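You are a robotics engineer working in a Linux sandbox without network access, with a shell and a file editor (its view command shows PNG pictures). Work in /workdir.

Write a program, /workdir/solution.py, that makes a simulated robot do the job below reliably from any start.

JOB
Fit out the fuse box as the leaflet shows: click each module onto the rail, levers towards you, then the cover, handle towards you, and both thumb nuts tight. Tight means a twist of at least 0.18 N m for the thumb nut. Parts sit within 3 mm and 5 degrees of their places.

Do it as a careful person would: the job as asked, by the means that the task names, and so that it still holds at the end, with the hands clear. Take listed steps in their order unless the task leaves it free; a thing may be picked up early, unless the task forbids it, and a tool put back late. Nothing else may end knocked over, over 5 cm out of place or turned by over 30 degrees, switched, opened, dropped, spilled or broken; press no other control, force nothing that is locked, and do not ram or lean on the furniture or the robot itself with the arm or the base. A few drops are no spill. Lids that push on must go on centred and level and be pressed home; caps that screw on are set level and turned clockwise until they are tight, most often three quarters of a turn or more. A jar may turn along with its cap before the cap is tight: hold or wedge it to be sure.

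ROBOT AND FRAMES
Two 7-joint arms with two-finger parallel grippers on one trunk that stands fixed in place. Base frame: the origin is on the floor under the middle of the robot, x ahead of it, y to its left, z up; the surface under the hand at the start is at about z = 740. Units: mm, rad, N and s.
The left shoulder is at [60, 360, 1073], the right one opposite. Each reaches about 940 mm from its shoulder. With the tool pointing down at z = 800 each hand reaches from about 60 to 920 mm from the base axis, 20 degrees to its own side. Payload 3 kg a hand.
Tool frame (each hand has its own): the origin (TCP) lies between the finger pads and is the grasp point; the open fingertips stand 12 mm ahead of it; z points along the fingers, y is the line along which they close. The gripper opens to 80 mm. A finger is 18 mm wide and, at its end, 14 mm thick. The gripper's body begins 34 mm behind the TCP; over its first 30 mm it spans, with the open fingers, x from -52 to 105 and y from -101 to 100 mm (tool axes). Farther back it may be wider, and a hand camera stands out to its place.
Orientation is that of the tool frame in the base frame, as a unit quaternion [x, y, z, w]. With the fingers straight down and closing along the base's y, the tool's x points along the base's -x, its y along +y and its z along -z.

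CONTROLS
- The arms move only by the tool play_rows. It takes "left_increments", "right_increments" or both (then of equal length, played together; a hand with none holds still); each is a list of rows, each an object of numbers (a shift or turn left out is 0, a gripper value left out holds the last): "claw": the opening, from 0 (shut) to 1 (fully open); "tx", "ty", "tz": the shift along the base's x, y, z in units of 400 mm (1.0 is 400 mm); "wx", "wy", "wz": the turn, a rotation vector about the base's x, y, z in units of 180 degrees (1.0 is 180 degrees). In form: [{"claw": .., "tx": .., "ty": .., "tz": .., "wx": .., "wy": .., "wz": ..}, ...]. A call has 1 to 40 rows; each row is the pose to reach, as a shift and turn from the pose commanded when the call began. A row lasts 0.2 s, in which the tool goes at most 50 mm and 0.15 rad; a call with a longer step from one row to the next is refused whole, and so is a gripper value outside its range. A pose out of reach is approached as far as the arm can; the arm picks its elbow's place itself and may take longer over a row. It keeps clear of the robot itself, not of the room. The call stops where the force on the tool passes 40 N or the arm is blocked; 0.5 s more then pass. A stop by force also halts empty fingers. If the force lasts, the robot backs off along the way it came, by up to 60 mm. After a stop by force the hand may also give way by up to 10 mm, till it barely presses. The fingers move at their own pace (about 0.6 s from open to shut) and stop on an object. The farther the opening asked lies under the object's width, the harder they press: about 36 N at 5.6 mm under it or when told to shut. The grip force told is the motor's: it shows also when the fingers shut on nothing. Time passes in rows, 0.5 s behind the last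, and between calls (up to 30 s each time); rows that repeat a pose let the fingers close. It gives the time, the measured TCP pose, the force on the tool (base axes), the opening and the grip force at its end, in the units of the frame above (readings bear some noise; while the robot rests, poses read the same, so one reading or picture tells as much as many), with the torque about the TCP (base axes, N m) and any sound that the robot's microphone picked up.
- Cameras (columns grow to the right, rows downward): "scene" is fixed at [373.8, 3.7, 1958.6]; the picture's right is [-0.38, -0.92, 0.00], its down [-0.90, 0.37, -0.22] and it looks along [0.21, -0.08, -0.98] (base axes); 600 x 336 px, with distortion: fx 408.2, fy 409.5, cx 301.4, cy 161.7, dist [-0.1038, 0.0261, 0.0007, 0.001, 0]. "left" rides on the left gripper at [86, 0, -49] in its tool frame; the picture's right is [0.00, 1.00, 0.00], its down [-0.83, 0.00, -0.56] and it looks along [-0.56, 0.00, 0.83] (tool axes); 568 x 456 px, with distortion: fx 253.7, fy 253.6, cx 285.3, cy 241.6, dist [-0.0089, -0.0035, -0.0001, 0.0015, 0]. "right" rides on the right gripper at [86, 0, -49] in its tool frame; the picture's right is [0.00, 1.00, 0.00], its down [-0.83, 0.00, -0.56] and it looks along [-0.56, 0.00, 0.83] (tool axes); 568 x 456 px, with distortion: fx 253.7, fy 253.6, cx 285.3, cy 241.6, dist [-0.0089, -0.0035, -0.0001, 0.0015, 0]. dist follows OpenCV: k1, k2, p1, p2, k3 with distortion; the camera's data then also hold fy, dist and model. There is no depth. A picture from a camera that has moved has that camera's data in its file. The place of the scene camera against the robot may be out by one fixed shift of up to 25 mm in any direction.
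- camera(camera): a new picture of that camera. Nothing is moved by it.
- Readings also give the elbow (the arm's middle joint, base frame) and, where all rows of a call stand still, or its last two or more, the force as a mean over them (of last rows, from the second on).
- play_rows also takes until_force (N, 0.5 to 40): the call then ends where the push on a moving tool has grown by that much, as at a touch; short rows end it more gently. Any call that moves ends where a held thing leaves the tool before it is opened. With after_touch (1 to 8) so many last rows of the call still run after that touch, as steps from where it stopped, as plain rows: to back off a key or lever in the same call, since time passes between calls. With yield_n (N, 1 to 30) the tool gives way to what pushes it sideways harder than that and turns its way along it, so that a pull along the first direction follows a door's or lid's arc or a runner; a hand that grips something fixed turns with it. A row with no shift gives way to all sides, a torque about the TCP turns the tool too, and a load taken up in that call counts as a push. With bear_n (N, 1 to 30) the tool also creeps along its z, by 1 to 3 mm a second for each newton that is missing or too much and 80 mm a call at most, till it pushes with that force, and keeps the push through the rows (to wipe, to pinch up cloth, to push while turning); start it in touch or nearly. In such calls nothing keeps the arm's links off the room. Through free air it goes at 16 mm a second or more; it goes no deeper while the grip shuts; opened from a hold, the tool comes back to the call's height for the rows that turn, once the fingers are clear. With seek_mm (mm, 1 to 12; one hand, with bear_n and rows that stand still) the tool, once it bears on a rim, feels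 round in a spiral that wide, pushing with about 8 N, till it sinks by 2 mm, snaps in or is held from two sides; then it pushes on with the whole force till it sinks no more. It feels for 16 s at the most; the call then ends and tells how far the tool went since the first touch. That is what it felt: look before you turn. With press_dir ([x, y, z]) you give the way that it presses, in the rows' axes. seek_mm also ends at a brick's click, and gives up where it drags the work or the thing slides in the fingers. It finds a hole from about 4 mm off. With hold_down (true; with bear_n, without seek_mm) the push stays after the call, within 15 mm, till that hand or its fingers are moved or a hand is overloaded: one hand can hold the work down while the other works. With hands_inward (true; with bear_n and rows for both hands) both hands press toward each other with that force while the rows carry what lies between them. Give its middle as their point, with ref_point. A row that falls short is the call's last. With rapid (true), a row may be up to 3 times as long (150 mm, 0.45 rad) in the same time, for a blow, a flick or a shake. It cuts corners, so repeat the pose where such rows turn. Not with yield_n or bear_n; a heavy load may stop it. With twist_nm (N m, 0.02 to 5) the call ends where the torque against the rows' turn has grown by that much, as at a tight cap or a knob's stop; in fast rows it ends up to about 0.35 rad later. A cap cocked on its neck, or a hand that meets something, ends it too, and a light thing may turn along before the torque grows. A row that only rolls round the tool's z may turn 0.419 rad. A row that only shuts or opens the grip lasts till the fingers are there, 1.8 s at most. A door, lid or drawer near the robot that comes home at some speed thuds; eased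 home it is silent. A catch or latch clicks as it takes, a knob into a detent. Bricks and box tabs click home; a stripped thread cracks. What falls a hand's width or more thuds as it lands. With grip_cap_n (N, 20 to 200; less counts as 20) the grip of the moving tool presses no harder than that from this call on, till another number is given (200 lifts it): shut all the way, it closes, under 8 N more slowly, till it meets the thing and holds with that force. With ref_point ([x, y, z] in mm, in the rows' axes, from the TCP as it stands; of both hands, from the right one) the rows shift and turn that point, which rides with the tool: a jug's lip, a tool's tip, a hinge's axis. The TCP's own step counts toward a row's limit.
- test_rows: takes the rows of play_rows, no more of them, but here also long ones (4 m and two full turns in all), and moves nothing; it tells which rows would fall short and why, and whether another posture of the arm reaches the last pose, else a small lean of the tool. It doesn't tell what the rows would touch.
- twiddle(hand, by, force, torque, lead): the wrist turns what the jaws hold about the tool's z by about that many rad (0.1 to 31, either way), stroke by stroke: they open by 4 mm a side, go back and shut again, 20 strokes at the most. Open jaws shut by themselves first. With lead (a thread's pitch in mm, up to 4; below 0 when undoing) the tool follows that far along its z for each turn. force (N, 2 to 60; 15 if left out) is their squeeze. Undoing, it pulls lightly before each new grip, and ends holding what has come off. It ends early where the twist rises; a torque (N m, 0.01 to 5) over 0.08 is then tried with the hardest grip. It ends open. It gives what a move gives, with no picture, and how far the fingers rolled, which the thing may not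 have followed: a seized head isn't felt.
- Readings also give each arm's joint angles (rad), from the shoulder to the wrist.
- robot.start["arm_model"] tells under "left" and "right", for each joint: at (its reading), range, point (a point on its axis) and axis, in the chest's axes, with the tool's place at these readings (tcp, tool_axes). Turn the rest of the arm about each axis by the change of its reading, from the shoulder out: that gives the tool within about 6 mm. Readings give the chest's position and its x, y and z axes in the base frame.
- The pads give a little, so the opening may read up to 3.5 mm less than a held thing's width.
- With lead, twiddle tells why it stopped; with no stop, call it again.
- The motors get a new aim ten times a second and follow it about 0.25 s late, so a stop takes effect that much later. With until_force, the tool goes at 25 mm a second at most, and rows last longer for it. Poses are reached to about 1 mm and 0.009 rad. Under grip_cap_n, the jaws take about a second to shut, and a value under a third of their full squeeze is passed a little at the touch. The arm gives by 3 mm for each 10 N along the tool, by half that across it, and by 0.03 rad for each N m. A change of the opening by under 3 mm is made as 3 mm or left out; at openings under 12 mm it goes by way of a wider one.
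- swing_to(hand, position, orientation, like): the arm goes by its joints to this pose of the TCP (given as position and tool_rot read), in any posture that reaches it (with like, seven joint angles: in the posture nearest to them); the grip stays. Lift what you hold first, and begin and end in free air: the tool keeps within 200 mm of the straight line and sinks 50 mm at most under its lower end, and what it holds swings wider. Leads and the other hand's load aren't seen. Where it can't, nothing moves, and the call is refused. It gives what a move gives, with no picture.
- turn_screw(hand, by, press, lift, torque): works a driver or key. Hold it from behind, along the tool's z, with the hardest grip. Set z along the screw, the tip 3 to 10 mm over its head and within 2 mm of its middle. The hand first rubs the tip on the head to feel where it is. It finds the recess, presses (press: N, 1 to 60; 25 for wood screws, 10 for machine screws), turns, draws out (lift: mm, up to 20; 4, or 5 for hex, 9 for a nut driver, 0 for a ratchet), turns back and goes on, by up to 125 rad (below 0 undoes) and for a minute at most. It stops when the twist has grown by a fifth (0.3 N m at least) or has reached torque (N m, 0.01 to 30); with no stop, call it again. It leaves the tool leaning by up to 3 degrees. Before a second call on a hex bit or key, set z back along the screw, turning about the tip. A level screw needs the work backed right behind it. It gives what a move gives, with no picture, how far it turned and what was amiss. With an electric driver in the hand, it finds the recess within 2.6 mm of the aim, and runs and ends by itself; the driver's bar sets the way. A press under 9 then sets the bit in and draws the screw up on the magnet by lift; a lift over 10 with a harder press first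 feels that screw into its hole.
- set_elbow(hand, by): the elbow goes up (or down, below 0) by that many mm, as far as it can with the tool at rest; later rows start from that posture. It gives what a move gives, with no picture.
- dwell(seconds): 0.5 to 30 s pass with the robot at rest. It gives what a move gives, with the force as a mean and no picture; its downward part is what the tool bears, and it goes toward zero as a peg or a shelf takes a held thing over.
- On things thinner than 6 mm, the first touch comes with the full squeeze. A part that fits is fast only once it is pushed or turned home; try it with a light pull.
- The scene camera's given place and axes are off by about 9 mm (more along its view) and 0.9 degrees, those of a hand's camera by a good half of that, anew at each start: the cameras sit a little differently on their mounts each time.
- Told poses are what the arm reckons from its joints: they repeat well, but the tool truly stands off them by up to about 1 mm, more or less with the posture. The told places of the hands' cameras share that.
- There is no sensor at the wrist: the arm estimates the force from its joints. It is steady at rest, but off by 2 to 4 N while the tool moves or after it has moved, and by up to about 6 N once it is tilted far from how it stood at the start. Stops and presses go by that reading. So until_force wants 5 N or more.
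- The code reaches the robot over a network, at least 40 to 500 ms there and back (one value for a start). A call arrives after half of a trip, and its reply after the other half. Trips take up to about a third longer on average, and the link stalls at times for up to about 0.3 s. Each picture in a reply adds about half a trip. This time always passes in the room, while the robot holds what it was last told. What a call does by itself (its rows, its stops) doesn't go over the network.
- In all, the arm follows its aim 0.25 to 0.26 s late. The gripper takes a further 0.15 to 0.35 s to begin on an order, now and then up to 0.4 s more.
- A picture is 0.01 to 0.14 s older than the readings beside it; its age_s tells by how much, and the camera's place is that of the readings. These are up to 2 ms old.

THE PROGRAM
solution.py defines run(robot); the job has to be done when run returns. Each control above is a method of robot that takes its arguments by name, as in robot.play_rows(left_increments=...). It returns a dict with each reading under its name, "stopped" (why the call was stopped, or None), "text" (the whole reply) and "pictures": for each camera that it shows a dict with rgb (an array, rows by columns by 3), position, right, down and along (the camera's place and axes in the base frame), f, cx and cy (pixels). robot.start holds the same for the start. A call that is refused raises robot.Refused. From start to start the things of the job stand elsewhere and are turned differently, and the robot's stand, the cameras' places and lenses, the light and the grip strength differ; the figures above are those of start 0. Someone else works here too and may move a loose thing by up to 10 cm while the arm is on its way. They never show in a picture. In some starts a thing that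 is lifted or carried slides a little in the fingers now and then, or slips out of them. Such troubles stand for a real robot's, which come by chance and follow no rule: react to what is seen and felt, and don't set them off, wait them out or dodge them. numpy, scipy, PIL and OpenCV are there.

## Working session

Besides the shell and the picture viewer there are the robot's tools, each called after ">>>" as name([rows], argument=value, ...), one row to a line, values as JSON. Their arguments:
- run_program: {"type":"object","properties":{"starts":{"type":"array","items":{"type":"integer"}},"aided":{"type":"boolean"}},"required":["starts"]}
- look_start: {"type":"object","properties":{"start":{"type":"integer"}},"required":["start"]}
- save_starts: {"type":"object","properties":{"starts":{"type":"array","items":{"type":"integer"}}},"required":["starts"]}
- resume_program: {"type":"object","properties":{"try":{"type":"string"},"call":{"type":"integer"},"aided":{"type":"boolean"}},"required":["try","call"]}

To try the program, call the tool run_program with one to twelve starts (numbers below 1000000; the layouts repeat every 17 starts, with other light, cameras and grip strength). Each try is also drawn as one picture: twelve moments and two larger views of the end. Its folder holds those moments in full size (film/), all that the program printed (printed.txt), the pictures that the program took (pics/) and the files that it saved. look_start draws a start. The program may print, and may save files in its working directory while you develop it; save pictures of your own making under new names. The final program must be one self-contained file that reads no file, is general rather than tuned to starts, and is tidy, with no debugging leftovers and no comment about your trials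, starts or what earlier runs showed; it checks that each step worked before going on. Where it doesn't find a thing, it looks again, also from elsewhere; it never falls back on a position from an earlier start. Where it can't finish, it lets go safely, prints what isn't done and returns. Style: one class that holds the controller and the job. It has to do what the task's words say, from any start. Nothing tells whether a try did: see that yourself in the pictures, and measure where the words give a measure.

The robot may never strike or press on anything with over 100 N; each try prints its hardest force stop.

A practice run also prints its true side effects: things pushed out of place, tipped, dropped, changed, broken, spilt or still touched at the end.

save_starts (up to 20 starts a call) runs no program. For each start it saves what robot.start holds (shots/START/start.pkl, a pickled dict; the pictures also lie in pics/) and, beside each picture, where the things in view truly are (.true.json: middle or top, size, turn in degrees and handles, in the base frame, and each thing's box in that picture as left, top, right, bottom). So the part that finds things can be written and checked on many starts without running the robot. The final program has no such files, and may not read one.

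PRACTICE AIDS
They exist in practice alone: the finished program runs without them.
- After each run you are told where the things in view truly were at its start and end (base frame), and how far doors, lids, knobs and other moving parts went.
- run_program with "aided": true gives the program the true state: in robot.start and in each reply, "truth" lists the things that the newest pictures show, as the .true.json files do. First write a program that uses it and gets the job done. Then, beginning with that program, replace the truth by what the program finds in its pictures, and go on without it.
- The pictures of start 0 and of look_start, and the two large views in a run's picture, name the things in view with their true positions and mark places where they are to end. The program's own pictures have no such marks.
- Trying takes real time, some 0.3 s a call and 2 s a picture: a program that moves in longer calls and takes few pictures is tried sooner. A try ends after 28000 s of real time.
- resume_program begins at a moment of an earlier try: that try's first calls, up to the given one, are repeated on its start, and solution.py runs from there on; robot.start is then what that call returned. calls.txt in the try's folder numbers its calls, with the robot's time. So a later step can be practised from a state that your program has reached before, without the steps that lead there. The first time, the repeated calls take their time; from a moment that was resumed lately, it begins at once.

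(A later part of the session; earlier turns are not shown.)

```bash
cd /workdir; for k in 17 18 20 23 26 28 30 32; do echo "#### $k"; grep -E "STRESS|WORK|  tight|  drag|Setback|Fitted|\[v0" runs/035_start$k/printed.txt | sed -e 's/np.float64//g; s/array//g' | cut -c1-170; done
```

```text
#### 17
STRESS DROP black [ 13.    44.06 181.09] t 95.5
[97 s] Setback: the black has slipped out.
[279 s] Fitted: black.
STRESS DROP purple [  1.43  73.16 180.46] t 334.2
[336 s] Setback: the purple has slipped out.
[450 s] Fitted: purple.
STRESS DROP blue [ 40.79 -40.31 179.69] t 466.4
[468 s] Setback: the blue has slipped out.
WORK FREE blue [ -3.8  -33.75  63.5 ] [ 0.84 -0.54 -0.  ] t 513.4
  [v001] left [620.6 399.2 979.6] t 513.4 cpu 141
  tight blue right 0.3 (46, 54, ([ 41.14, -11.21,  22.26]), ([0.01, 0.  , 0.01]), (23.55166536462914))
WORKED FREE True
[707 s] Fitted: blue.
STRESS DROP orange [ -8.38 -90.92 181.15] t 724.9
[727 s] Setback: the orange has slipped out.
WORK FREE orange [  16.04 -106.83   38.28] [ 0.19  0.98 -0.11] t 772.4
  [v002] left [620.2 398.9 980.5] t 772.4 cpu 187
  tight orange right 0.5 (46, 52, ([32.9 , 14.17, 22.55]), ([0.22, 0.23, 0.2 ]), (29.28383313717648))
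WORKED FREE True
[960 s] Fitted: orange.
STRESS DROP yellow [  0.48 -96.26 180.26] t 1020.8
[1022 s] Setback: the yellow has slipped out.
WORK FREE yellow [-25.51 -81.09  33.81] [ 0.01 -1.   -0.  ] t 1068.9
  [v003] left [620.1 400.5 980.5] t 1068.9 cpu 235
  tight yellow None inf None
  drag yellow right [ 650.57 -260.68  794.2 ] lean 0.0 ((515.88), (30.64), (-20.453936369473467)) [[20.0, 0.0]]
WORKED FREE True
WORK FREE yellow [ -6.26 -81.25  34.22] [ 0. -1. -0.] t 1117.7
  [v004] right [ 670.5 -260.6  919.4] t 1117.7 cpu 256
  tight yellow right 0.2 (46, 57, ([-34.63, -11.09,  25.42]), ([0.06, 0.11, 0.14]), (10.044854829878078))
WORKED FREE True
[1283 s] Fitted: yellow.
STRESS DROP green [  6.94 -64.04 180.6 ] t 1302.7
[1304 s] Setback: the green has slipped out.
WORK FREE green [   9.04 -110.62   61.32] [-0.47  0.82  0.31] t 1348.5
  [v005] left [620.2 399.6 980.1] t 1348.5 cpu 303
  tight green right 0.1 (46, 60, ([-39.49,  11.58,  22.82]), ([0.01, 0.  , 0.02]), (18.061979533863482))
WORKED FREE True
#### 18
STRESS DROP black [  1.82   2.98 181.56] t 86.9
[89 s] Setback: the black has slipped out.
[263 s] Fitted: black.
STRESS DROP purple [-40.27  24.84 179.48] t 283.9
[286 s] Setback: the purple has slipped out.
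[377 s] Fitted: purple.
[417 s] Fitted: blue.
STRESS DROP orange [-17.08 -60.01 179.79] t 433.9
[435 s] Setback: the orange has slipped out.
[568 s] Fitted: orange.
[626 s] Fitted: yellow.
[664 s] Fitted: green.
STRESS DROP blank [ -3.15 -61.69 180.  ] t 713.4
[715 s] Setback: the blank has slipped out.
[878 s] Fitted: blank.
WORK FREE grey [190.78 442.22  17.83] [-0. -1.  0.] t 877.6
  [v001] right [712.1 -85.5 872.3] t 877.6 cpu 177
  tight grey None inf None
  drag grey left [894.98 451.03 789.78] lean 27.999999999999996 ((680.58), (21.05), (31.953371868611327)) [[-20.0, 20.0], [-40.0, 20.0], [-60.0, 20.0]]
WORKED FREE True
[999 s] Fitted: grey.
STRESS DROP red [-14.63  79.31 179.4 ] t 1013.1
[1014 s] Setback: the red has slipped out.
[1117 s] Fitted: red.
#### 20
[229 s] Fitted: black.
STRESS DROP purple [ -4.43 -24.8  180.07] t 293.1
[295 s] Setback: the purple has slipped out.
WORK FREE purple [ -9.75 -80.94  34.34] [0. 1. 0.] t 346.9
  [v001] left [619.5 400.6 979.9] t 346.9 cpu 98
  tight purple right 0.0 (45, 66, ([-0.69, 13.62, 64.99]), ([0., 0., 0.]), (0.9757802176487202))
WORKED FREE True
[552 s] Fitted: purple.
STRESS DROP blue [  14.82 -109.36  181.52] t 570.2
[572 s] Setback: the blue has slipped out.
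[692 s] Fitted: blue.
STRESS DROP orange [  0.02 -74.33 180.01] t 753.9
[756 s] Setback: the orange has slipped out.
[875 s] Fitted: orange.
STRESS DROP yellow [  0.75 -36.54 180.33] t 936.3
[938 s] Setback: the yellow has slipped out.
[1097 s] Fitted: yellow.
STRESS DROP green [ 34.69 -54.74 181.22] t 1156.9
[1159 s] Setback: the green has slipped out.
#### 23
STRESS DROP black [-19.46  47.2  180.  ] t 110.1
[112 s] Setback: the black has slipped out.
[282 s] Fitted: black.
[302 s] Setback: the purple has slipped out.
[436 s] Fitted: purple.
[448 s] Setback: the right hand can't reach there.
[553 s] Fitted: blue.
STRESS DROP orange [ 23.14 -47.46 180.53] t 608.3
[610 s] Setback: the orange has slipped out.
[775 s] Fitted: orange.
STRESS DROP yellow [-18.78 -58.65 180.25] t 828.5
[830 s] Setback: the yellow has slipped out.
WORK FREE yellow [ -27.91 -116.12   32.56] [ 0.07  0.99 -0.15] t 871.0
  [v001] left [620.6 398.7 980.1] t 871.0 cpu 241
  tight yellow None inf None
  drag yellow right [ 753.72 -171.98  794.42] lean 0.0 ((634.8), (46.03), (-14.835106388316518)) [[20.0, 20.0]]
WORKED FREE True
WORK FREE yellow [ -15.37 -100.16   33.82] [-0.  1. -0.] t 917.9
  [v002] right [ 773.9 -151.9  919.6] t 917.9 cpu 261
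  tight yellow None inf None
  drag yellow right [ 769.28 -155.36  794.35] lean 0.0 ((654.14), (49.3), (-28.905853719862307)) [[20.0, 0.0]]
WORKED FREE True
WORK FREE yellow [ -8.27 -97.26  34.42] [-0.  1. -0.] t 948.4
  [v003] right [ 789.1 -155.4  920. ] t 948.4 cpu 278
  tight yellow None inf None
  drag yellow right [ 777.42 -152.99  794.96] lean 0.0 ((662.51), (50.9), (-13.904330696192432)) [[-20.0, 0.0]]
WORKED FREE True
WORK FREE yellow [-27.44 -97.17  34.54] [ 0.  1. -0.] t 981.7
  [v004] right [ 757.5 -153.2  919.6] t 981.7 cpu 298
  tight yellow None inf None
WORKED FREE False
WORK FREE yellow [-27.69 -96.92  34.13] [ 0.01  1.   -0.01] t 1041.6
  [v005] left [620.  398.8 980.3] t 1041.6 cpu 325
  tight yellow None inf None
WORKED FREE False
[1200 s] Setback: the right hand can't reach there.
[1314 s] Fitted: grey.
STRESS DROP red [ -1.75  47.34 181.41] t 1335.5
[1338 s] Setback: the red has slipped out.
#### 26
STRESS DROP black [-15.29  58.84 180.52] t 122.7
[124 s] Setback: the black has slipped out.
WORK FREE black [-28.6   80.34  33.69] [ 0.01 -1.   -0.  ] t 170.3
  [v001] left [619.8 399.3 979.9] t 170.3 cpu 66
  tight black right 0.1 (46, 56, ([ 33.45, -11.71,  22.81]), ([0.03, 0.02, 0.04]), (5.496030751965964))
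WORKED FREE True
[365 s] Fitted: black.
[450 s] Fitted: purple.
STRESS DROP blue [-29.24  -3.55 180.24] t 465.2
[468 s] Setback: the blue has slipped out.
[593 s] Fitted: blue.
STRESS DROP orange [-10.05  55.79 180.14] t 650.6
[652 s] Setback: the orange has slipped out.
[788 s] Fitted: orange.
STRESS DROP yellow [-55.72 -81.54 180.14] t 855.8
[857 s] Setback: the yellow has slipped out.
[1041 s] Fitted: yellow.
STRESS DROP green [-15.78 -55.09 179.68] t 1099.3
[1101 s] Setback: the green has slipped out.
[1271 s] Fitted: green.
STRESS DROP blank [  2.44 -76.04 179.88] t 1321.6
[1323 s] Setback: the blank has slipped out.
#### 28
STRESS DROP black [ 38.06  25.12 179.93] t 85.9
[87 s] Setback: the black has slipped out.
[251 s] Fitted: black.
STRESS DROP purple [ 19.16 115.82 180.44] t 271.1
[273 s] Setback: the purple has slipped out.
WORK FREE purple [-20.43  98.23  33.03] [ 0.01 -1.    0.01] t 310.8
  [v001] right [ 620.1 -481.   980.4] t 310.8 cpu 127
  tight purple left 0.5 (45, 54, ([  0.58, -13.59,  59.04]), ([0.35, 0.  , 0.54]), (7.974848265395315))
WORKED FREE True
[482 s] Fitted: purple.
STRESS DROP blue [ -9.77  30.48 179.77] t 534.0
[535 s] Setback: the blue has slipped out.
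[536 s] Setback: the right hand didn't get through: out of reach.
[537 s] Setback: the right hand didn't get through: out of reach.
[538 s] Setback: the right hand didn't get through: out of reach.
WORK FREE blue [-17.19  96.55  33.2 ] [ 0. -1. -0.] t 577.4
  [v002] left [620.4 398.9 979.8] t 577.4 cpu 174
  tight blue left 0.1 (46, 80, ([ 15.73, -13.63,  35.52]), ([0.04, 0.  , 0.11]), (6.406386051908877))
[622 s] Setback: the fingers have missed the blue.
WORK FREE blue [-19.    96.85  33.19] [-0. -1. -0.] t 659.0
  [v003] right [ 620.3 -479.4  980.3] t 659.0 cpu 196
  tight blue None inf None
WORKED FREE False
WORK FREE blue [-19.2   96.68  33.44] [ 0. -1. -0.] t 725.5
  [v004] left [620.4 398.9 980. ] t 725.5 cpu 222
  tight blue left 8.1 (46, 51, ([-28.51, -19.18,  22.81]), ([1.23, 1.32, 2.1 ]), (24.125965912515163))
WORKED FREE True
[898 s] Fitted: blue.
STRESS DROP orange [-23.33 -10.55 180.1 ] t 948.8
[950 s] Setback: the orange has slipped out.
[1180 s] Fitted: orange.
STRESS DROP yellow [ 21.58 -50.29 180.16] t 1231.7
[1233 s] Setback: the yellow has slipped out.
WORK FREE yellow [ -3.13 -87.96  33.71] [-0. -1. -0.] t 1271.6
  [v005] left [620.2 400.  979.8] t 1271.6 cpu 392
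  tight yellow right 0.0 (46, 55, ([-34.06, -12.19,  23.17]), ([0.01, 0.  , 0.01]), (8.21046055847864))
WORKED FREE True
#### 30
STRESS DROP black [  8.61 -39.32 179.76] t 87.5
[89 s] Setback: the black has slipped out.
[320 s] Fitted: black.
STRESS DROP purple [  8.25  34.15 181.2 ] t 341.8
[343 s] Setback: the purple has slipped out.
WORK FREE purple [ 6.22 83.19 34.02] [ 0. -1.  0.] t 383.4
  [v001] right [ 619.6 -481.5  980.3] t 383.4 cpu 129
  tight purple left 0.0 (46, 58, ([-41.89,  -9.71,  23.95]), ([0.02, 0.  , 0.  ]), (11.05810846096809))
WORKED FREE True
[561 s] Fitted: purple.
STRESS DROP blue [  4.77 -16.14 180.39] t 576.3
[578 s] Setback: the blue has slipped out.
WORK FREE blue [  3.82 -90.93  34.07] [0. 1. 0.] t 622.0
  [v002] right [ 620.7 -478.9  980.4] t 622.0 cpu 175
  tight blue right 0.1 (46, 60, ([34.36, 12.7 , 23.59]), ([0.13, 0.  , 0.22]), (4.570724854213184))
[659 s] Setback: something is in the way of the blue.
WORK FREE blue [  3.85 -90.94  34.14] [0. 1. 0.] t 701.1
  [v003] left [619.3 400.8 980.3] t 701.1 cpu 190
  tight blue right 1.5 (46, 55, ([-38.7 ,  11.07,  25.05]), ([0.99, 0.48, 0.  ]), (12.61813545068786))
WORKED FREE True
[889 s] Fitted: blue.
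STRESS DROP orange [ -15.75 -111.59  180.66] t 907.2
[909 s] Setback: the orange has slipped out.
[1013 s] Fitted: orange.
[1031 s] Setback: the left hand can't reach there.
[1133 s] Fitted: yellow.
STRESS DROP green [ 22.76 -73.57 179.66] t 1153.9
[1156 s] Setback: the green has slipped out.
WORK FREE green [ -18.56 -115.18   56.15] [0.11 0.59 0.8 ] t 1198.1
  [v004] right [ 620.  -478.9  979.9] t 1198.1 cpu 291
  tight green right 0.0 (45, 56, ([ 0.44,  9.66, 67.89]), ([0., 0., 0.]), (5.52306544138264))
WORKED FREE True
#### 32
STRESS DROP black [  9.68  34.4  179.86] t 87.4
[90 s] Setback: the black has slipped out.
WORK FREE black [15.39 71.34 34.04] [-0. -1.  0.] t 130.9
  [v001] left [620.4 399.9 980.1] t 130.9 cpu 74
  tight black right 0.0 (46, 55, ([-37.6 , -11.62,  24.01]), ([0.  , 0.  , 0.01]), (6.6452558525526175))
WORKED FREE True
[246 s] Setback: the black isn't where it was.
[368 s] Fitted: black.
[444 s] Fitted: purple.
STRESS DROP blue [  4.58  16.71 180.33] t 458.0
[460 s] Setback: the blue has slipped out.
[564 s] Fitted: blue.
[635 s] Fitted: orange.
STRESS DROP yellow [-14.99  23.21 180.02] t 690.6
[692 s] Setback: the yellow has slipped out.
[858 s] Fitted: yellow.
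[892 s] Fitted: green.
STRESS DROP blank [-17.05 -12.04 180.12] t 936.9
[938 s] Setback: the blank has slipped out.
```

```bash
cd /workdir; ls; ls dev | head -80; wc -l src/*.py; cat mkfinal.sh
```

```text
dev
mk.sh
mkfinal.sh
pics
runs
shots
solution.py
src
start0
ba1.py
base.py
dry.py
dry2.py
e1.py
e2.py
e3.py
e4.py
e5.py
e6.py
ed.py
fall.py
fall2.py
fall3.py
fall4.py
fc.py
flip.py
geo.py
jumps.py
k1.py
k2.py
kin.py
l1.py
l2.py
l3.py
l4.py
lf.py
m_case.py
m_cov.py
m_mod.py
m_mod2.py
m_nut.py
mc.py
meas.py
mkres.py
mont.py
n1.py
n2.py
n3.py
n4.py
n5.py
n6.py
o1.py
o2.py
off.py
order.py
rp.py
rv.py
s1.py
s2.py
s3.py
s4.py
sb.py
sb2.py
src_024
src_028
src_034
stress.py
stress2.py
sw.py
sw2.py
t1.py
t10.py
t11.py
t12.py
t12crop.py
t13.py
t14.py
t15.py
t16.py
t17.py
t18.py
t19.py
t2.py
t3.py
t4.py
t5.py
t5old.py
t6.py
t7.py
   555 src/a_head.py
   472 src/b_vision.py
   857 src/c_job.py
    34 src/debug.py
  1918 total
#!/bin/sh
cd /workdir; cat src/a_head.py src/b_vision.py src/c_job.py | grep -v "if DEBUG" > solution.py; python3 -m py_compile solution.py; rm -rf __pycache__
```

```bash
cd /workdir; cat src/a_head.py
```

```text
"""Fits out the fuse box: nine modules onto the rail, then the cover, then two thumb nuts.

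Units are mm, N and degrees unless a name says otherwise. A pose is a 4 x 4 matrix in the
base frame. Every part is a small model of boxes and cylinders, found and measured in the
hand cameras' pictures; the same models keep the hands clear of what stands about.
"""
import functools
import itertools
from types import SimpleNamespace as Record

import cv2
import numpy as np
from numpy.linalg import inv, norm
from scipy.optimize import minimize
from scipy.sparse.csgraph import dijkstra
from scipy.spatial.transform import Rotation

TIME_LIMIT = 3600  # s, after which no new step is begun
TABLE = 740.0
CRUISE = TABLE + 180  # height of the TCP while a hand travels
AHEAD, LEFT, UP = np.eye(3)
SIDE = {"left": 1, "right": -1}

# Where the hands stand to look over the bench: x, y, z, turn and outward lean.
STATIONS = {
    "right": [(480, -520, 1000, 0, 10), (730, -500, 1000, 0, 5), (720, -200, 1000, 0, 5), (620, -140, 980, -80, 10),
              (480, -160, 1000, 0, 15), (620, -170, 980, 90, 10), (620, -480, 980, 90, 0)],
    "left": [(480, 400, 1000, 0, 10), (740, 380, 1000, 0, 5), (720, 120, 1000, 0, 5), (620, 60, 980, 80, 10),
             (480, 80, 1000, 0, 15), (620, 100, 980, -90, 10), (620, 400, 980, -90, 0)],
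}

# Module: (place along the rail, thickness, middle of its pocket in the holder).
MODULES = {
    "black": (18, 17, (-58, 0)), "purple": (0, 17, (58, -22)), "blue": (-18, 17, (-58, -84)),
    "orange": (-36, 17, (-58, 84)), "yellow": (-54, 17, (58, 22)), "green": (-72, 17, (-58, 42)),
    "blank": (-90, 17, (-58, -42)), "grey": (45, 35, (58, 75)), "red": (81, 35, (58, -75)),
}
# Nut: place of its stud along the case.
NUTS = {"first nut": 140, "second nut": -140}
NUT_TORQUE = 0.28  # N m, a safe margin over what counts as tight

# Colour: log(R/G) and log(B/G) with their tolerances, and the range of log brightness against the bench's.
PALETTE = {
    "table": (-0.18, 0.11, -0.13, 0.11, -1.1, 1.0), "white": (0.0, 0.11, 0.0, 0.11, -0.8, 2.0),
    "black": (-0.03, 0.11, 0.05, 0.12, -4.0, -0.3), "wood": (0.16, 0.12, -0.29, 0.17, -1.0, 1.0),
    "steel": (0.03, 0.11, -0.02, 0.11, -0.8, 0.2), "grey": (-0.03, 0.10, 0.055, 0.07, -1.0, 0.3),
    "red": (1.15, 0.60, -0.07, 0.30, -2.0, 2.0), "purple": (0.45, 0.30, 0.68, 0.40, -2.0, 2.0),
    "blue": (-0.50, 0.35, 0.58, 0.30, -2.0, 2.0), "orange": (0.57, 0.22, -0.92, 0.55, -2.0, 2.0),
    "yellow": (0.15, 0.20, -1.55, 0.85, -2.0, 2.0), "green": (-0.73, 0.35, -0.58, 0.30, -2.0, 2.0),
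    "hole": (0.0, 0.15, 0.0, 0.15, -4.0, -0.6), "sheen": (-0.03, 0.11, 0.05, 0.12, -4.0, 0.3),
}
COLOURS = list(PALETTE)


# ---------------------------------------------------------------------------- geometry

def pose(x=0.0, y=0.0, z=0.0, yaw=0.0, pitch=0.0, roll=0.0):
    """The pose at (x, y, z), turned about z, then about its own y, then about its own x."""
    return frame(Rotation.from_euler("ZYX", [yaw, pitch, roll], degrees=True).as_matrix(), [x, y, z])


def frame(axes, origin):
    out = np.eye(4)
    out[:3, :3], out[:3, 3] = axes, origin
    return out


def carry(at, points):
    """Points of a thing that stands at this pose, in the frame that the pose is given in."""
    return np.asarray(points, float) @ at[:3, :3].T + at[:3, 3]


def nudged(at, shift, spin=(0, 0, 0)):
    """A pose shifted, and turned about its origin by a rotation vector (rad), in base axes."""
    return frame(Rotation.from_rotvec(spin).as_matrix() @ at[:3, :3], at[:3, 3] + shift)


def shifted(at, shifts):
    """A pose with each of these shifts."""
    poses = np.repeat(at[None], len(shifts), 0)
    poses[:, :3, 3] += shifts
    return poses


def offset(at, start):
    """The shift and rotation vector (rad) that lead from one pose to another."""
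    spin = Rotation.from_matrix(at[:3, :3] @ start[:3, :3].T).as_rotvec()
    return np.r_[at[:3, 3] - start[:3, 3], spin]


def similar(poses, at):
    """Which of these poses are within 25 mm and about 12 degrees of that one."""
    near = norm(poses[..., :3, 3] - at[:3, 3], axis=-1) < 25
    return near & ((poses[..., :3, :3] * at[:3, :3]).sum((-1, -2)) > 2.96)


def heading(direction):
    return np.degrees(np.arctan2(direction[1], direction[0]))


def slant(direction):
    """Angle between a unit vector and straight up."""
    return np.degrees(np.arccos(np.clip(direction[2], -1, 1)))


def box(x, y, z, colour, form="box"):
    """A box between these bounds; a single number stands for plus and minus itself.
    It may instead be the cylinder inside them, or a bevel: a cap whose sides slope at 45 degrees."""
    spans = np.sort([s if np.ndim(s) else (-s, s) for s in (x, y, z)]).astype(float)
    return spans[:, 0], spans[:, 1], COLOURS.index(colour), form


def cylinder(x, y, radius, z, colour):
    return box((x - radius, x + radius), (y - radius, y + radius), z, colour, "cylinder")


def shape(parts):
    low, high, colour, form = (np.array(column) for column in zip(*parts))
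    bounds = np.array([low.min(0), high.max(0)])
    corners = np.array([c for a, b in zip(low, high) for c in itertools.product(*zip(a, b))])
    return Record(parts=parts, low=low, high=high, colour=colour, form=form, bounds=bounds, corners=corners,
                  middle=bounds.mean(0), radius=norm(bounds[1] - bounds[0]) / 2)


def spaced(length, step, margin):
    count = max(1, round((length - 2 * margin) / step))
    return (margin + (np.arange(count) + 0.5) * (length - 2 * margin) / count) / length


def edge_samples(model, step):
    """Points on a model's edges, and the edges' directions."""
    points, tangents = [], []
    for low, high, form in zip(model.low, model.high, model.form):
        if form == "bevel":
            low, high = low + (high - low)[2], high - (high - low)[2] * (AHEAD + LEFT)
        size = high - low
        ends = [(0, 1) if s > 0.3 else (1,) for s in size]
        if form == "cylinder":
            angles = spaced(np.pi * size[0], min(step, size[0] / 3), 0) * 2 * np.pi
            for angle, top in itertools.product(angles, ends[2]):
                points.append(low + size * [0.5 + np.cos(angle) / 2, 0.5 + np.sin(angle) / 2, top])
                tangents.append([-np.sin(angle), np.cos(angle), 0])
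            continue
        for axis in np.flatnonzero(size > 4):
            for share in itertools.product(*[spaced(size[a], step, 1) if a == axis else ends[a] for a in range(3)]):
                points.append(low + size * share)
                tangents.append(np.eye(3)[axis])
    return np.array(points), np.array(tangents)


def skin_samples(model, step):
    """Points on a model's outside in random order, their normals and their colours.
    A normal's length is the point's weight: its area, with rare colours counting for more."""
    points, normals, colours = [], [], []
    for low, high, colour, curved in zip(model.low, model.high, model.colour, model.form == "cylinder"):
        size = high - low
        for axis, end in itertools.product(range(3), (0, 1)):
            shares = list(itertools.product(*[[end] if a == axis else spaced(size[a], step, 0) for a in range(3)]))
            area = size.prod() / size[axis] / len(shares)
            for share in np.array(shares, float):
                normal, outward = np.eye(3)[axis] * (2 * end - 1), np.r_[2 * share[:2] - 1, 0]
                if curved:
                    share[:2] = 0.5 + outward[:2] / max(1.15, 1.15 * norm(outward)) / 2
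                    normal = normal if axis == 2 else outward / norm(outward)
                point = low + size * share
                covered = ((point + 0.02 * normal > model.low) & (point + 0.02 * normal < model.high)).all(1).any()
                if area > step ** 2 / 6 and (curved or not covered):
                    points.append(point)
                    normals.append(normal * area)
                    colours.append(colour)
    normals, colours = np.array(normals), np.array(colours)
    areas = np.bincount(colours, norm(normals, axis=1))
    normals /= np.sqrt(areas[colours] * areas.sum())[:, None]
    order = np.random.default_rng(0).permutation(len(points))
    return np.array(points)[order], normals[order], colours[order]


def slabs(low, high, origin, scales):
    """Where rays (given by their components' reciprocals) enter and leave boxes, for each axis."""
    a, b = (np.ascontiguousarray((bound - origin).T, np.float32)[..., None] * scales[:, None] for bound in (low, high))
    return np.minimum(a, b), np.maximum(a, b)


def cast(model, origin, rays):
    """The rays that meet a model: their numbers, and each hit's distance in ray lengths, colour and face."""
    scales = np.ascontiguousarray(1 / np.where(rays == 0, 1e-9, rays).T, np.float32)
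    enter, leave = slabs(*model.bounds[:, None], origin, scales)
    near = np.flatnonzero(np.maximum(enter.max(0), 0) < leave.min(0))
    if not len(near):
        return near, near, near, near
    enter, leave = slabs(model.low, model.high, origin, scales.take(near, 1))
    flat = rays[near, :2]
    for i in np.flatnonzero(model.form == "cylinder"):
        radius = (model.high[i, 0] - model.low[i, 0]) / 2
        away = origin[:2] - model.low[i, :2] - radius
        a, b = (flat ** 2).sum(1) + 1e-9, flat @ away
        square = b * b - a * (away @ away - radius ** 2)
        root = np.sqrt(np.maximum(square, 0))
        enter[:2, i], leave[:2, i] = np.where(square > 0, (-b - root) / a, np.inf), (root - b) / a
    for i in np.flatnonzero(model.form == "bevel"):
        slopes = np.array([AHEAD, -AHEAD, LEFT, -LEFT]) + UP
        rates = slopes @ rays[near].T + 1e-9
        crossings = (np.r_[model.high[i, 0], -model.low[i, 0], model.high[i, 1], -model.low[i, 1]]
                     + model.low[i, 2] - slopes @ origin)[:, None] / rates
        enter[2, i] = np.maximum(enter[2, i], np.where(rates < 0, crossings, -np.inf).max(0))
        leave[2, i] = np.minimum(leave[2, i], np.where(rates > 0, crossings, np.inf).min(0))
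    hits = enter.max(0)
    hits[(hits > leave.min(0)) | (hits < 0)] = np.inf
    part, each = hits.argmin(0), np.arange(len(near))
    return near, hits[part, each], model.colour[part], enter[:, part, each].argmax(0)


def gap(model, at, other, other_at, shifts=((0, 0, 0),)):
    """A lower bound on the distance between two models, taken as boxes, with the first one
    at each of these shifts. Below 0 they overlap."""
    there = inv(at) @ other_at
    own, theirs = np.eye(3), there[:3, :3].T
    crossed = np.cross(own[:, None], theirs[None]).reshape(-1, 3)
    crossed = crossed[norm(crossed, axis=1) > 0.1]
    axes = np.vstack([own, theirs, crossed / norm(crossed, axis=1)[:, None]]).T
    middles = (model.low + model.high) / 2 @ axes, carry(there, (other.low + other.high) / 2) @ axes
    radii = (model.high - model.low) / 2 @ np.abs(axes), (other.high - other.low) / 2 @ np.abs(theirs @ axes)
    apart = (shifts @ at[:3, :3] @ axes)[:, None, None] + (middles[0][:, None] - middles[1])
    return (np.abs(apart) - (radii[0][:, None] + radii[1])).max(3).min((1, 2))


def underside(model, poses):
    """How high a model's lowest point is at each of these poses."""
    up = poses[..., 2, :3]
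    return poses[..., 2, 3] + (up @ (model.low + model.high).T - np.abs(up) @ (model.high - model.low).T).min(-1) / 2


# ------------------------------------------------------------------------------ models

def part_model(parts, step, anchor, anchor_colour, rests):
    """A model that can be looked for. The anchor is a point inside a patch of telling colour;
    rests are the ways in which the thing can lie."""
    model = shape(parts)
    model.edges, model.skin = edge_samples(model, step / 3), skin_samples(model, step)
    model.anchor, model.anchor_colour, model.rests = np.array(anchor, float), COLOURS.index(anchor_colour), rests
    return model


def module_model(name):
    """Origin under the middle, x along the length with the lever towards -x, z up."""
    half, colour = MODULES[name][1] / 2, "white" if name == "blank" else name
    parts = [box(40, half, (6, 46), "white"), box(22.5, half, (46, 66), colour),
             box(22.5, half, (66, 68), colour, "bevel")]
    for s in (1, -1):
        parts += [box((18 * s, 40 * s), half, (4, 9), "white"), box((20 * s, 39.9 * s), half - 3, (0, 9), "white")]
    if name != "blank":
        parts += [box((-15, -7.3), half - 1.8, (68, 75), colour), box((3, 18.5), half - 2, (68, 68.05), "white")]
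    rests = [pose(), pose(roll=90), pose(roll=-90), pose(pitch=90), pose(pitch=-90), pose(roll=180)]
    anchor = ((0, 0, 34), "white") if name in ("blank", "black", "grey") else ((-8, 0, 60), colour)
    return part_model(parts, 9, *anchor, rests)


def case_model():
    """Origin under the middle of the board, x away from the front, y along the rail."""
    parts = [box(92, 180, (0, 13), "wood"), box(72, 160, (13, 17.5), "white"), box(17.3, 111, (17.5, 25), "steel")]
    for s in (1, -1):
        parts += [box((69.3 * s, 72 * s), 160, (13, 65.5), "white"), box(72, (157.3 * s, 160 * s), (13, 65.5), "white"),
                  cylinder(0, 140 * s, 8, (17.5, 65.5), "white"), cylinder(0, 140 * s, 2.5, (65.5, 79), "steel"),
                  box((54, 66), (10 * s, 110 * s), (17.5, 35), "blue" if s > 0 else "green"),
                  box((56, 64), (13 * s, 107 * s), (35, 40), "wood")]
    for name, (y, thickness, _) in MODULES.items():
        half, colour = thickness / 2 - 2, "white" if name == "blank" else name
        parts += [box(9.7, (y - half, y + half), (25, 25.05), colour),
                  box((42.5, 51), (y - half, y + half), (17.5, 17.55), colour)]
    return part_model(parts, 16, (0, 81, 25), "red", [pose()])


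def cover_model():
    """Origin under the middle, axes as those of the case when it is on."""
    parts = [box((-58.5, -44.5), 40, (9, 29.5), "sheen")]
    for s in (1, -1):
        parts += [box((23.3 * s, 76.5 * s), 164.5, (6, 9), "white"), box(23.3, (100 * s, 164.5 * s), (6, 9), "white"),
                  box((73.5 * s, 76.5 * s), 164.5, (0, 6), "white"), box(76.5, (161.5 * s, 164.5 * s), (0, 6), "white"),
                  cylinder(0, 140 * s, 4, (9, 9.05), "hole")]
    return part_model(parts, 14, (50, 0, 8), "white", [pose()])


def holder_model():
    parts = [box(108, 103, (0, 6), "sheen")]
    for _, thickness, (x, y) in MODULES.values():
        half = thickness / 2 + 1
        for s in (1, -1):
            parts += [box((x - 44, x + 44), (y + half * s, y + (half + 3) * s), (6, 24), "sheen"),
                      box((x + 41 * s, x + 44 * s), (y - half, y + half), (6, 24), "sheen")]
    return part_model(parts, 18, (0, 0, 3), "sheen", [pose()])


@functools.cache
def hand_model(opening, margin=0.0, berth=0.0):
    """Fingers (grown by margin), body, camera and wrist (grown by berth), in the tool frame."""
    parts = [box(30, 103, (-126, -34), "white"), box((30, 108), 28, (-80, -34), "black"),
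             box((-52, -30), 25, (-95, -52), "white"), box(55, 55, (-165, -126), "white"),
             box(70, 70, (-280, -165), "white")]
    parts = [(low - berth, high + berth, *rest) for low, high, *rest in parts]
    for s in (1, -1):
        pad = opening / 2
        parts += [box(9 + margin, ((pad - margin) * s, (pad + 15 + margin) * s), (-7, 12 + margin), "black"),
                  box(10.5 + margin, ((pad + 2 - margin) * s, (pad + 21 + margin) * s), (-17, -7), "white"),
                  box(10.5 + margin, ((pad + 2 - margin) * s, (pad + 27 + margin) * s), (-34, -17), "white")]
    return shape(parts)


def nut_model():
    """Origin under the brass collar, z up."""
    parts = [cylinder(0, 0, 12.6, (4, 17), "sheen"), cylinder(0, 0, 8, (0, 4), "wood"),
             cylinder(0, 0, 3.1, (-0.05, 17.05), "hole")]
    model = part_model(parts, 5, (0, 0, 10), "sheen", [pose(), pose(roll=90), pose(roll=180)])
    skin = skin_samples(shape(parts[:1]), 5)
    model.skin = [column[skin[1][:, 2] >= 0] for column in skin]  # the collar's glint has no sure colour
    return model


def leaflet_model():
    """A wedge, in the axes of its sloping face, with the origin in the middle of its front edge."""
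    parts = [box((0, depth), 210, (0, height), "white") for depth, height in ((25, 306), (80, 235), (140, 160))]
    model = part_model(parts, 30, (2, 0, 14), "white", [pose(pitch=30)])
    model.edges = edge_samples(shape([box((0, 0.1), 210, (0, 306), "white")]), 10)
    return model


MODELS = {**{name: module_model(name) for name in MODULES}, **{name: nut_model() for name in NUTS},
          "case": case_model(), "cover": cover_model(), "holder": holder_model(), "leaflet": leaflet_model()}

# Where each part belongs, against the case, and the turns after which it is the same as before.
HOMES = {**{name: pose(0, y, 19) for name, (y, _, _) in MODULES.items()}, "cover": pose(0, 0, 59.5),
         **{name: pose(0, y, 68.5) for name, y in NUTS.items()}}
ALIKE = {**{name: [pose()] for name in HOMES}, "blank": [pose(), pose(yaw=180)],
         **{name: [pose(yaw=yaw) for yaw in range(0, 360, 30)] for name in NUTS}}

# Ways in which a module can lean against something.
LEANS = [pose(pitch=pitch, roll=roll) for pitch, step in ((0, 30), (30, 30), (60, 60))
         for roll in range(0, 360, step) if pitch or roll % 90]

# Where fingertips can press on a part to slide it, the way that each such spot faces, and its toll.
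SPOTS = {**{name: [((x, s * MODULES[name][1] / 2, z), s * LEFT, toll) for s in (1, -1)
                   for x, z, toll in ((0, 28, 0), (0, 13, 1), (0, 57, 2), (30, 26, 2), (-30, 26, 2))] for name in MODULES},
         **{name: [((0, 0, 17), UP, 0)] for name in NUTS},
         "cover": [((x, y, 9), UP, 0) for x, y in ((50, 0), (-50, 80), (-50, -80))]}


def assembly_model(names):
    """The case with these parts in their places. Only what shows from above counts as its skin."""
    parts = [(low + HOMES[name][:3, 3], high + HOMES[name][:3, 3], *rest)
             for name in names for low, high, *rest in MODELS[name].parts]
    model = part_model(MODELS["case"].parts + parts, 16, (0, 81, 85 if "red" in names else 25), "red", [pose()])
    points, normals, _ = model.skin
    which, far, _, _ = cast(model, 3000 * UP, points + 9 * unit(normals) - 3000 * UP)
    model.skin = [np.delete(column, which[far < 1], 0) for column in model.skin]
    return model


def misfit(name, at, other_at):
    """How far the corners of a thing stand apart at two poses."""
    corners = MODELS[name].corners
    return norm(carry(at, corners) - carry(other_at, corners), axis=1).max()


# ------------------------------------------------------------------- grasps and postures

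def pinches(name):
    """Ways to pinch a part: the point between the pads' middles, the closing line, the fingers' direction,
    the width, the play of the open fingers, a toll for awkwardness, and whether it can be fitted from there."""
    for degrees in (0, *range(12, 180, 13), *range(-12, -180, -13), 180):
        s, c = np.sin(np.radians(degrees)), np.cos(np.radians(degrees))
        pad = 9 * (abs(s) + abs(c))  # half the extent of a pad turned like this
        if name in MODULES:
            thickness = MODULES[name][1]
            for aside in (0, 3, -3, 5, -5):
                final = abs(degrees) < 15 and abs(aside) < 4
                yield (0, aside, 49 + pad), AHEAD, (0, s, -c), 45, 13, abs(aside) / 50, final
            if 90 < abs(degrees) < 135:  # over the shoulder from behind, just under the side face
                point = 0, -np.sign(s) * (thickness / 2 - 3), 46 + (12 + 3 * abs(c)) / abs(s)
                yield point, AHEAD, (0, s, -c), 45, 13, 1.5, False
            for x, z in ((10, 58), (-10, 58), (28, 33), (-28, 33), (0, 28)):
                yield (x, 0, z), LEFT, (s, 0, -c), thickness, 9, 0.8, False
            for end, aside in itertools.product((1, -1), (0, 5, -5)):
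                yield (end * (24.5 + pad), aside, 23), UP, (c, s, 0), 46, 13, 1.2, False
        elif name == "cover":
            for y in (0, 20, -20):
                yield (-51.5, y, 12 + pad), AHEAD, (0, s, -c), 14, 9, abs(y) / 20, abs(degrees) < 30
        else:
            for turn in (pose(yaw=yaw)[:3, :3] for yaw in range(0, 360, 30)):
                way = turn @ (s, 0, -c)
                yield 8.5 * UP - (3.2 + 7 * abs(s * c) / 0.5) * way, turn @ LEFT, way, 25, 15, 0, degrees == 0


@functools.cache
def grasps_of(name):
    """Those pinches that the open hand can make without touching the part, with its camera on either side."""
    grasps = []
    for point, closing, way, width, play, toll, final in pinches(name):
        for sign in (1, -1) if name not in NUTS else (1,):
            grip = frame(np.c_[np.cross(sign * closing, way), sign * closing, way], point - 3 * np.array(way))
            hand = hand_model(width + play, berth=2)
            if gap(hand, grip, MODELS[name], np.eye(4), np.outer((0, -15, -30), way)).min() > 1.5:
                grasps.append(Record(grip=grip, width=width, opening=width + play, toll=toll, final=final,
                                     leeway=0))
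    return grasps


def varied(grasp, change):
    """A grasp shifted and turned in the tool's axes and opened wider or less wide, only good for lifting."""
    opening = int(np.clip(round(grasp.opening + change[6]), grasp.width + 4, 80))
    return Record(grip=grasp.grip @ pose(*change[:6]), width=grasp.width, opening=opening, final=False, leeway=8)


def bite(name, grasp):
    """By how much the pad that has the less hold overlaps the part, up to 8."""
    sweeps = [box(9, ((grasp.width / 2 - 8) * s, grasp.opening / 2 * s), (-7, 12), "black") for s in (1, -1)]
    return -max(gap(shape([sweep]), grasp.grip, MODELS[name], np.eye(4))[0] for sweep in sweeps)


def unit(vectors):
    return vectors / (norm(vectors, axis=-1, keepdims=True) + 1e-9)


def dot(a, b):
    return (a * b).sum(-1, keepdims=True)


def posture(hand, tools):
    """An arm, elbow up, at these tool poses: the wrist's distance from the shoulder, the bend of the wrist
    (below 0 it is bent backwards) and the last joint's angle from the middle of its range."""
    along = tools[..., :3, 2]
    flange = tools[..., :3, 3] - 207 * along - [60, 360 * SIDE[hand], 1073]
    forearm = unit(flange)
    outward = unit(forearm - dot(forearm, along) * along)
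    for _ in range(3):
        wrist = flange - 88 * outward
        stretch = norm(wrist, axis=-1, keepdims=True)
        dip = np.arccos(np.clip((stretch ** 2 + 393 ** 2 - 327 ** 2) / (2 * 393 * stretch), -1, 1)) + 0.21
        forearm = np.cos(dip) * unit(wrist) + np.sin(dip) * unit(wrist[..., 2:] * wrist / stretch ** 2 - UP)
        across = unit(forearm - dot(forearm, along) * along)
        outward = np.where(dot(across, outward) < -0.5, -across, across)
    twist = np.arctan2(dot(tools[..., :3, 0], np.cross(along, outward)), -dot(tools[..., :3, 0], outward))
    return (stretch[..., 0], np.degrees(np.arctan2(dot(forearm, outward), dot(forearm, along)))[..., 0],
            (SIDE[hand] * np.degrees(twist[..., 0]) + 45 + 180) % 360 - 180)


def lean_of(tools):
    return np.degrees(np.arccos(np.clip(-tools[..., 2, 2], -1, 1)))


def effort(hand, tools):
    """How awkward these tool poses are for an arm; endless where it can't take them."""
    stretch, bend, roll = posture(hand, tools)
    lean = lean_of(tools)
    from_other_arm = norm((tools[..., :2, 3] - 207 * tools[..., :2, 2]) - [60, -360 * SIDE[hand]], axis=-1)
    excesses = [lean / 50, (stretch - 660) / 32, (stretch - 700) / 6, (400 - stretch) / 80, (np.abs(roll) - 120) / 30,
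                (15 - bend) / 15, (bend - 125) / 25, (300 - from_other_arm) / 35]
    cost = (np.maximum(excesses, 0) ** 2).sum(0)
    possible = ((lean < 83) & (stretch < 717) & (stretch > 300) & (np.abs(roll) < 160) & (bend > -10)
                & (from_other_arm > 220))
    return np.where(possible, cost, np.inf)


def tightness(room):
    """A toll for a hand that has only this much room; endless where it would touch."""
    return np.where(room > 0.3, np.maximum(2.5 - room, 0) ** 2, np.inf)


def arm_of(start, hand):
    """The model of an arm that the robot tells at the start, and the pose of the chest that bears it."""
    told = {key: np.array(value, float) for key, value in start["arm_model"][hand].items()}
    return Record(**told, chest=frame(np.transpose(start["chest axes"]), start["chest position"]))


def linkage(arm, angles):
    """For rows of joint angles (rad): the tool's poses, and for each joint a point on its axis and its direction."""
    at, points, axes = np.tile(arm.chest, (len(angles), 1, 1)), [], []
    for point, axis, turns in zip(arm.point, arm.axis, (angles - arm.at).T):
        points.append(at[:, :3] @ np.r_[point, 1])
        axes.append(at[:, :3, :3] @ axis)
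        at[:, :3, :3] = at[:, :3, :3] @ Rotation.from_rotvec(np.outer(turns, axis)).as_matrix()
        at[:, :3, 3] = points[-1] - at[:, :3, :3] @ point
    return at @ frame(arm.tool_axes.T, arm.tcp), np.stack(points, 1), np.stack(axes, 1)


def solve_arm(arm, tool, angles):
    """Leads rows of joint angles to a tool pose, with the elbow up and the joints off their ends as far as
    that goes. Returns the angles and the strain that is left in them, endless where the pose isn't reached."""
    low, high = arm.range.T
    easy = low + [0.7, 0.5, -low[2], 0.7, 0.9, 0.9, 0.7], high - [0.7, 0.5, high[2], 0.4, 0.9, 0.6, 0.7]
    for _ in range(40):
        tools, points, axes = linkage(arm, angles)
        turns = Rotation.from_matrix(tool[:3, :3] @ tools[:, :3, :3].transpose(0, 2, 1)).as_rotvec()
        miss = np.c_[tool[:3, 3] - tools[:, :3, 3], 300 * turns]
        rates = np.dstack([np.cross(axes, tools[:, None, :3, 3] - points), 300 * axes])
        excess = angles - np.clip(angles, *easy)
        stiffness = (excess != 0) * np.array([4, 4, 1, 4, 4, 4, 4])
        step = np.linalg.solve(rates @ rates.transpose(0, 2, 1) + np.eye(7) * (stiffness + 1)[:, None],
                               rates @ miss[..., None] - (stiffness * excess)[..., None])[..., 0]
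        angles = angles + step / np.maximum(1, np.abs(step).max(1, keepdims=True) / 0.4)
        angles = np.clip(angles, low + [0.2, 0.15, 0.2, 0.45, 0.2, 0.2, 0.15], high - 0.15)
        if np.abs(step).max() < 0.005:
            break
    return angles, np.where(norm(miss, axis=1) < 3, (stiffness * excess ** 2).sum(1), np.inf)


def joints_along(arm, stops):
    """The easiest posture that gets along these tool poses: its joint angles at the first one, and its strain."""
    seeds = np.array([(0, 0.4, 0, 1.8, wrist, 1, roll) for wrist in (-1.5, 0, 1.5) for roll in (-2.6, -0.8, 1)])
    angles, worst = solve_arm(arm, stops[-1], seeds)
    for tool in stops[-2::-1]:
        before, (angles, strain) = angles, solve_arm(arm, tool, angles)
        worst = np.where(np.abs(angles - before).max(1) < 1.5, np.maximum(worst, strain), np.inf)
    return angles[worst.argmin()], worst.min()


def course(stops, step, turn_step):
    """Tool poses that lead straight from stop to stop."""
    poses = []
    for start, end in itertools.pairwise(stops):
        change = offset(end, start).reshape(2, 3)
        count = int(np.ceil(max(*norm(change, axis=1) / [step, turn_step], 0.01)))
        poses += [nudged(start, *change * share / count) for share in range(1, count + 1)]
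    return poses


def raised(tool):
    """A tool pose lifted to where the hand can travel, however it leans."""
    return nudged(tool, max(CRUISE - tool[2, 3], CRUISE - 60 - underside(hand_model(80), tool), 0) * UP)


def approach(tool):
    """The stops on the way down to a grasp."""
    return [raised(tool @ pose(z=-45)), tool @ pose(z=-45), tool]


def cheapest_chain(cost, is_home, direct):
    """The cheapest way to get a part from place 0 to a home, given the cost of each hold (columns) at each
    place (rows): as the (place, hold) pairs where it is taken and left. With direct it may go in one leg."""
    ahead = np.where(is_home, 0, np.inf)
    for _ in range(3):
        held = (cost + ahead[:, None]).min(0)
        ahead = np.where(is_home, 0, (cost + held).min(1) + 2.5)
        ahead[0] = np.inf
    chain, place = [], 0
    while not is_home[place] and len(chain) < 10:
        legs = cost + np.where(is_home & (not direct and not chain), np.inf, ahead)[:, None]
        hold = (cost[place] + legs.min(0)).argmin()
        chain += [(place, hold), (legs[:, hold].argmin(), hold)]
        if np.isinf(cost[chain[-2]] + legs[chain[-1]]):
            return None
        place = chain[-1][0]
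    return chain


class Setback(Exception):
    """A step didn't work out as it should have."""
```

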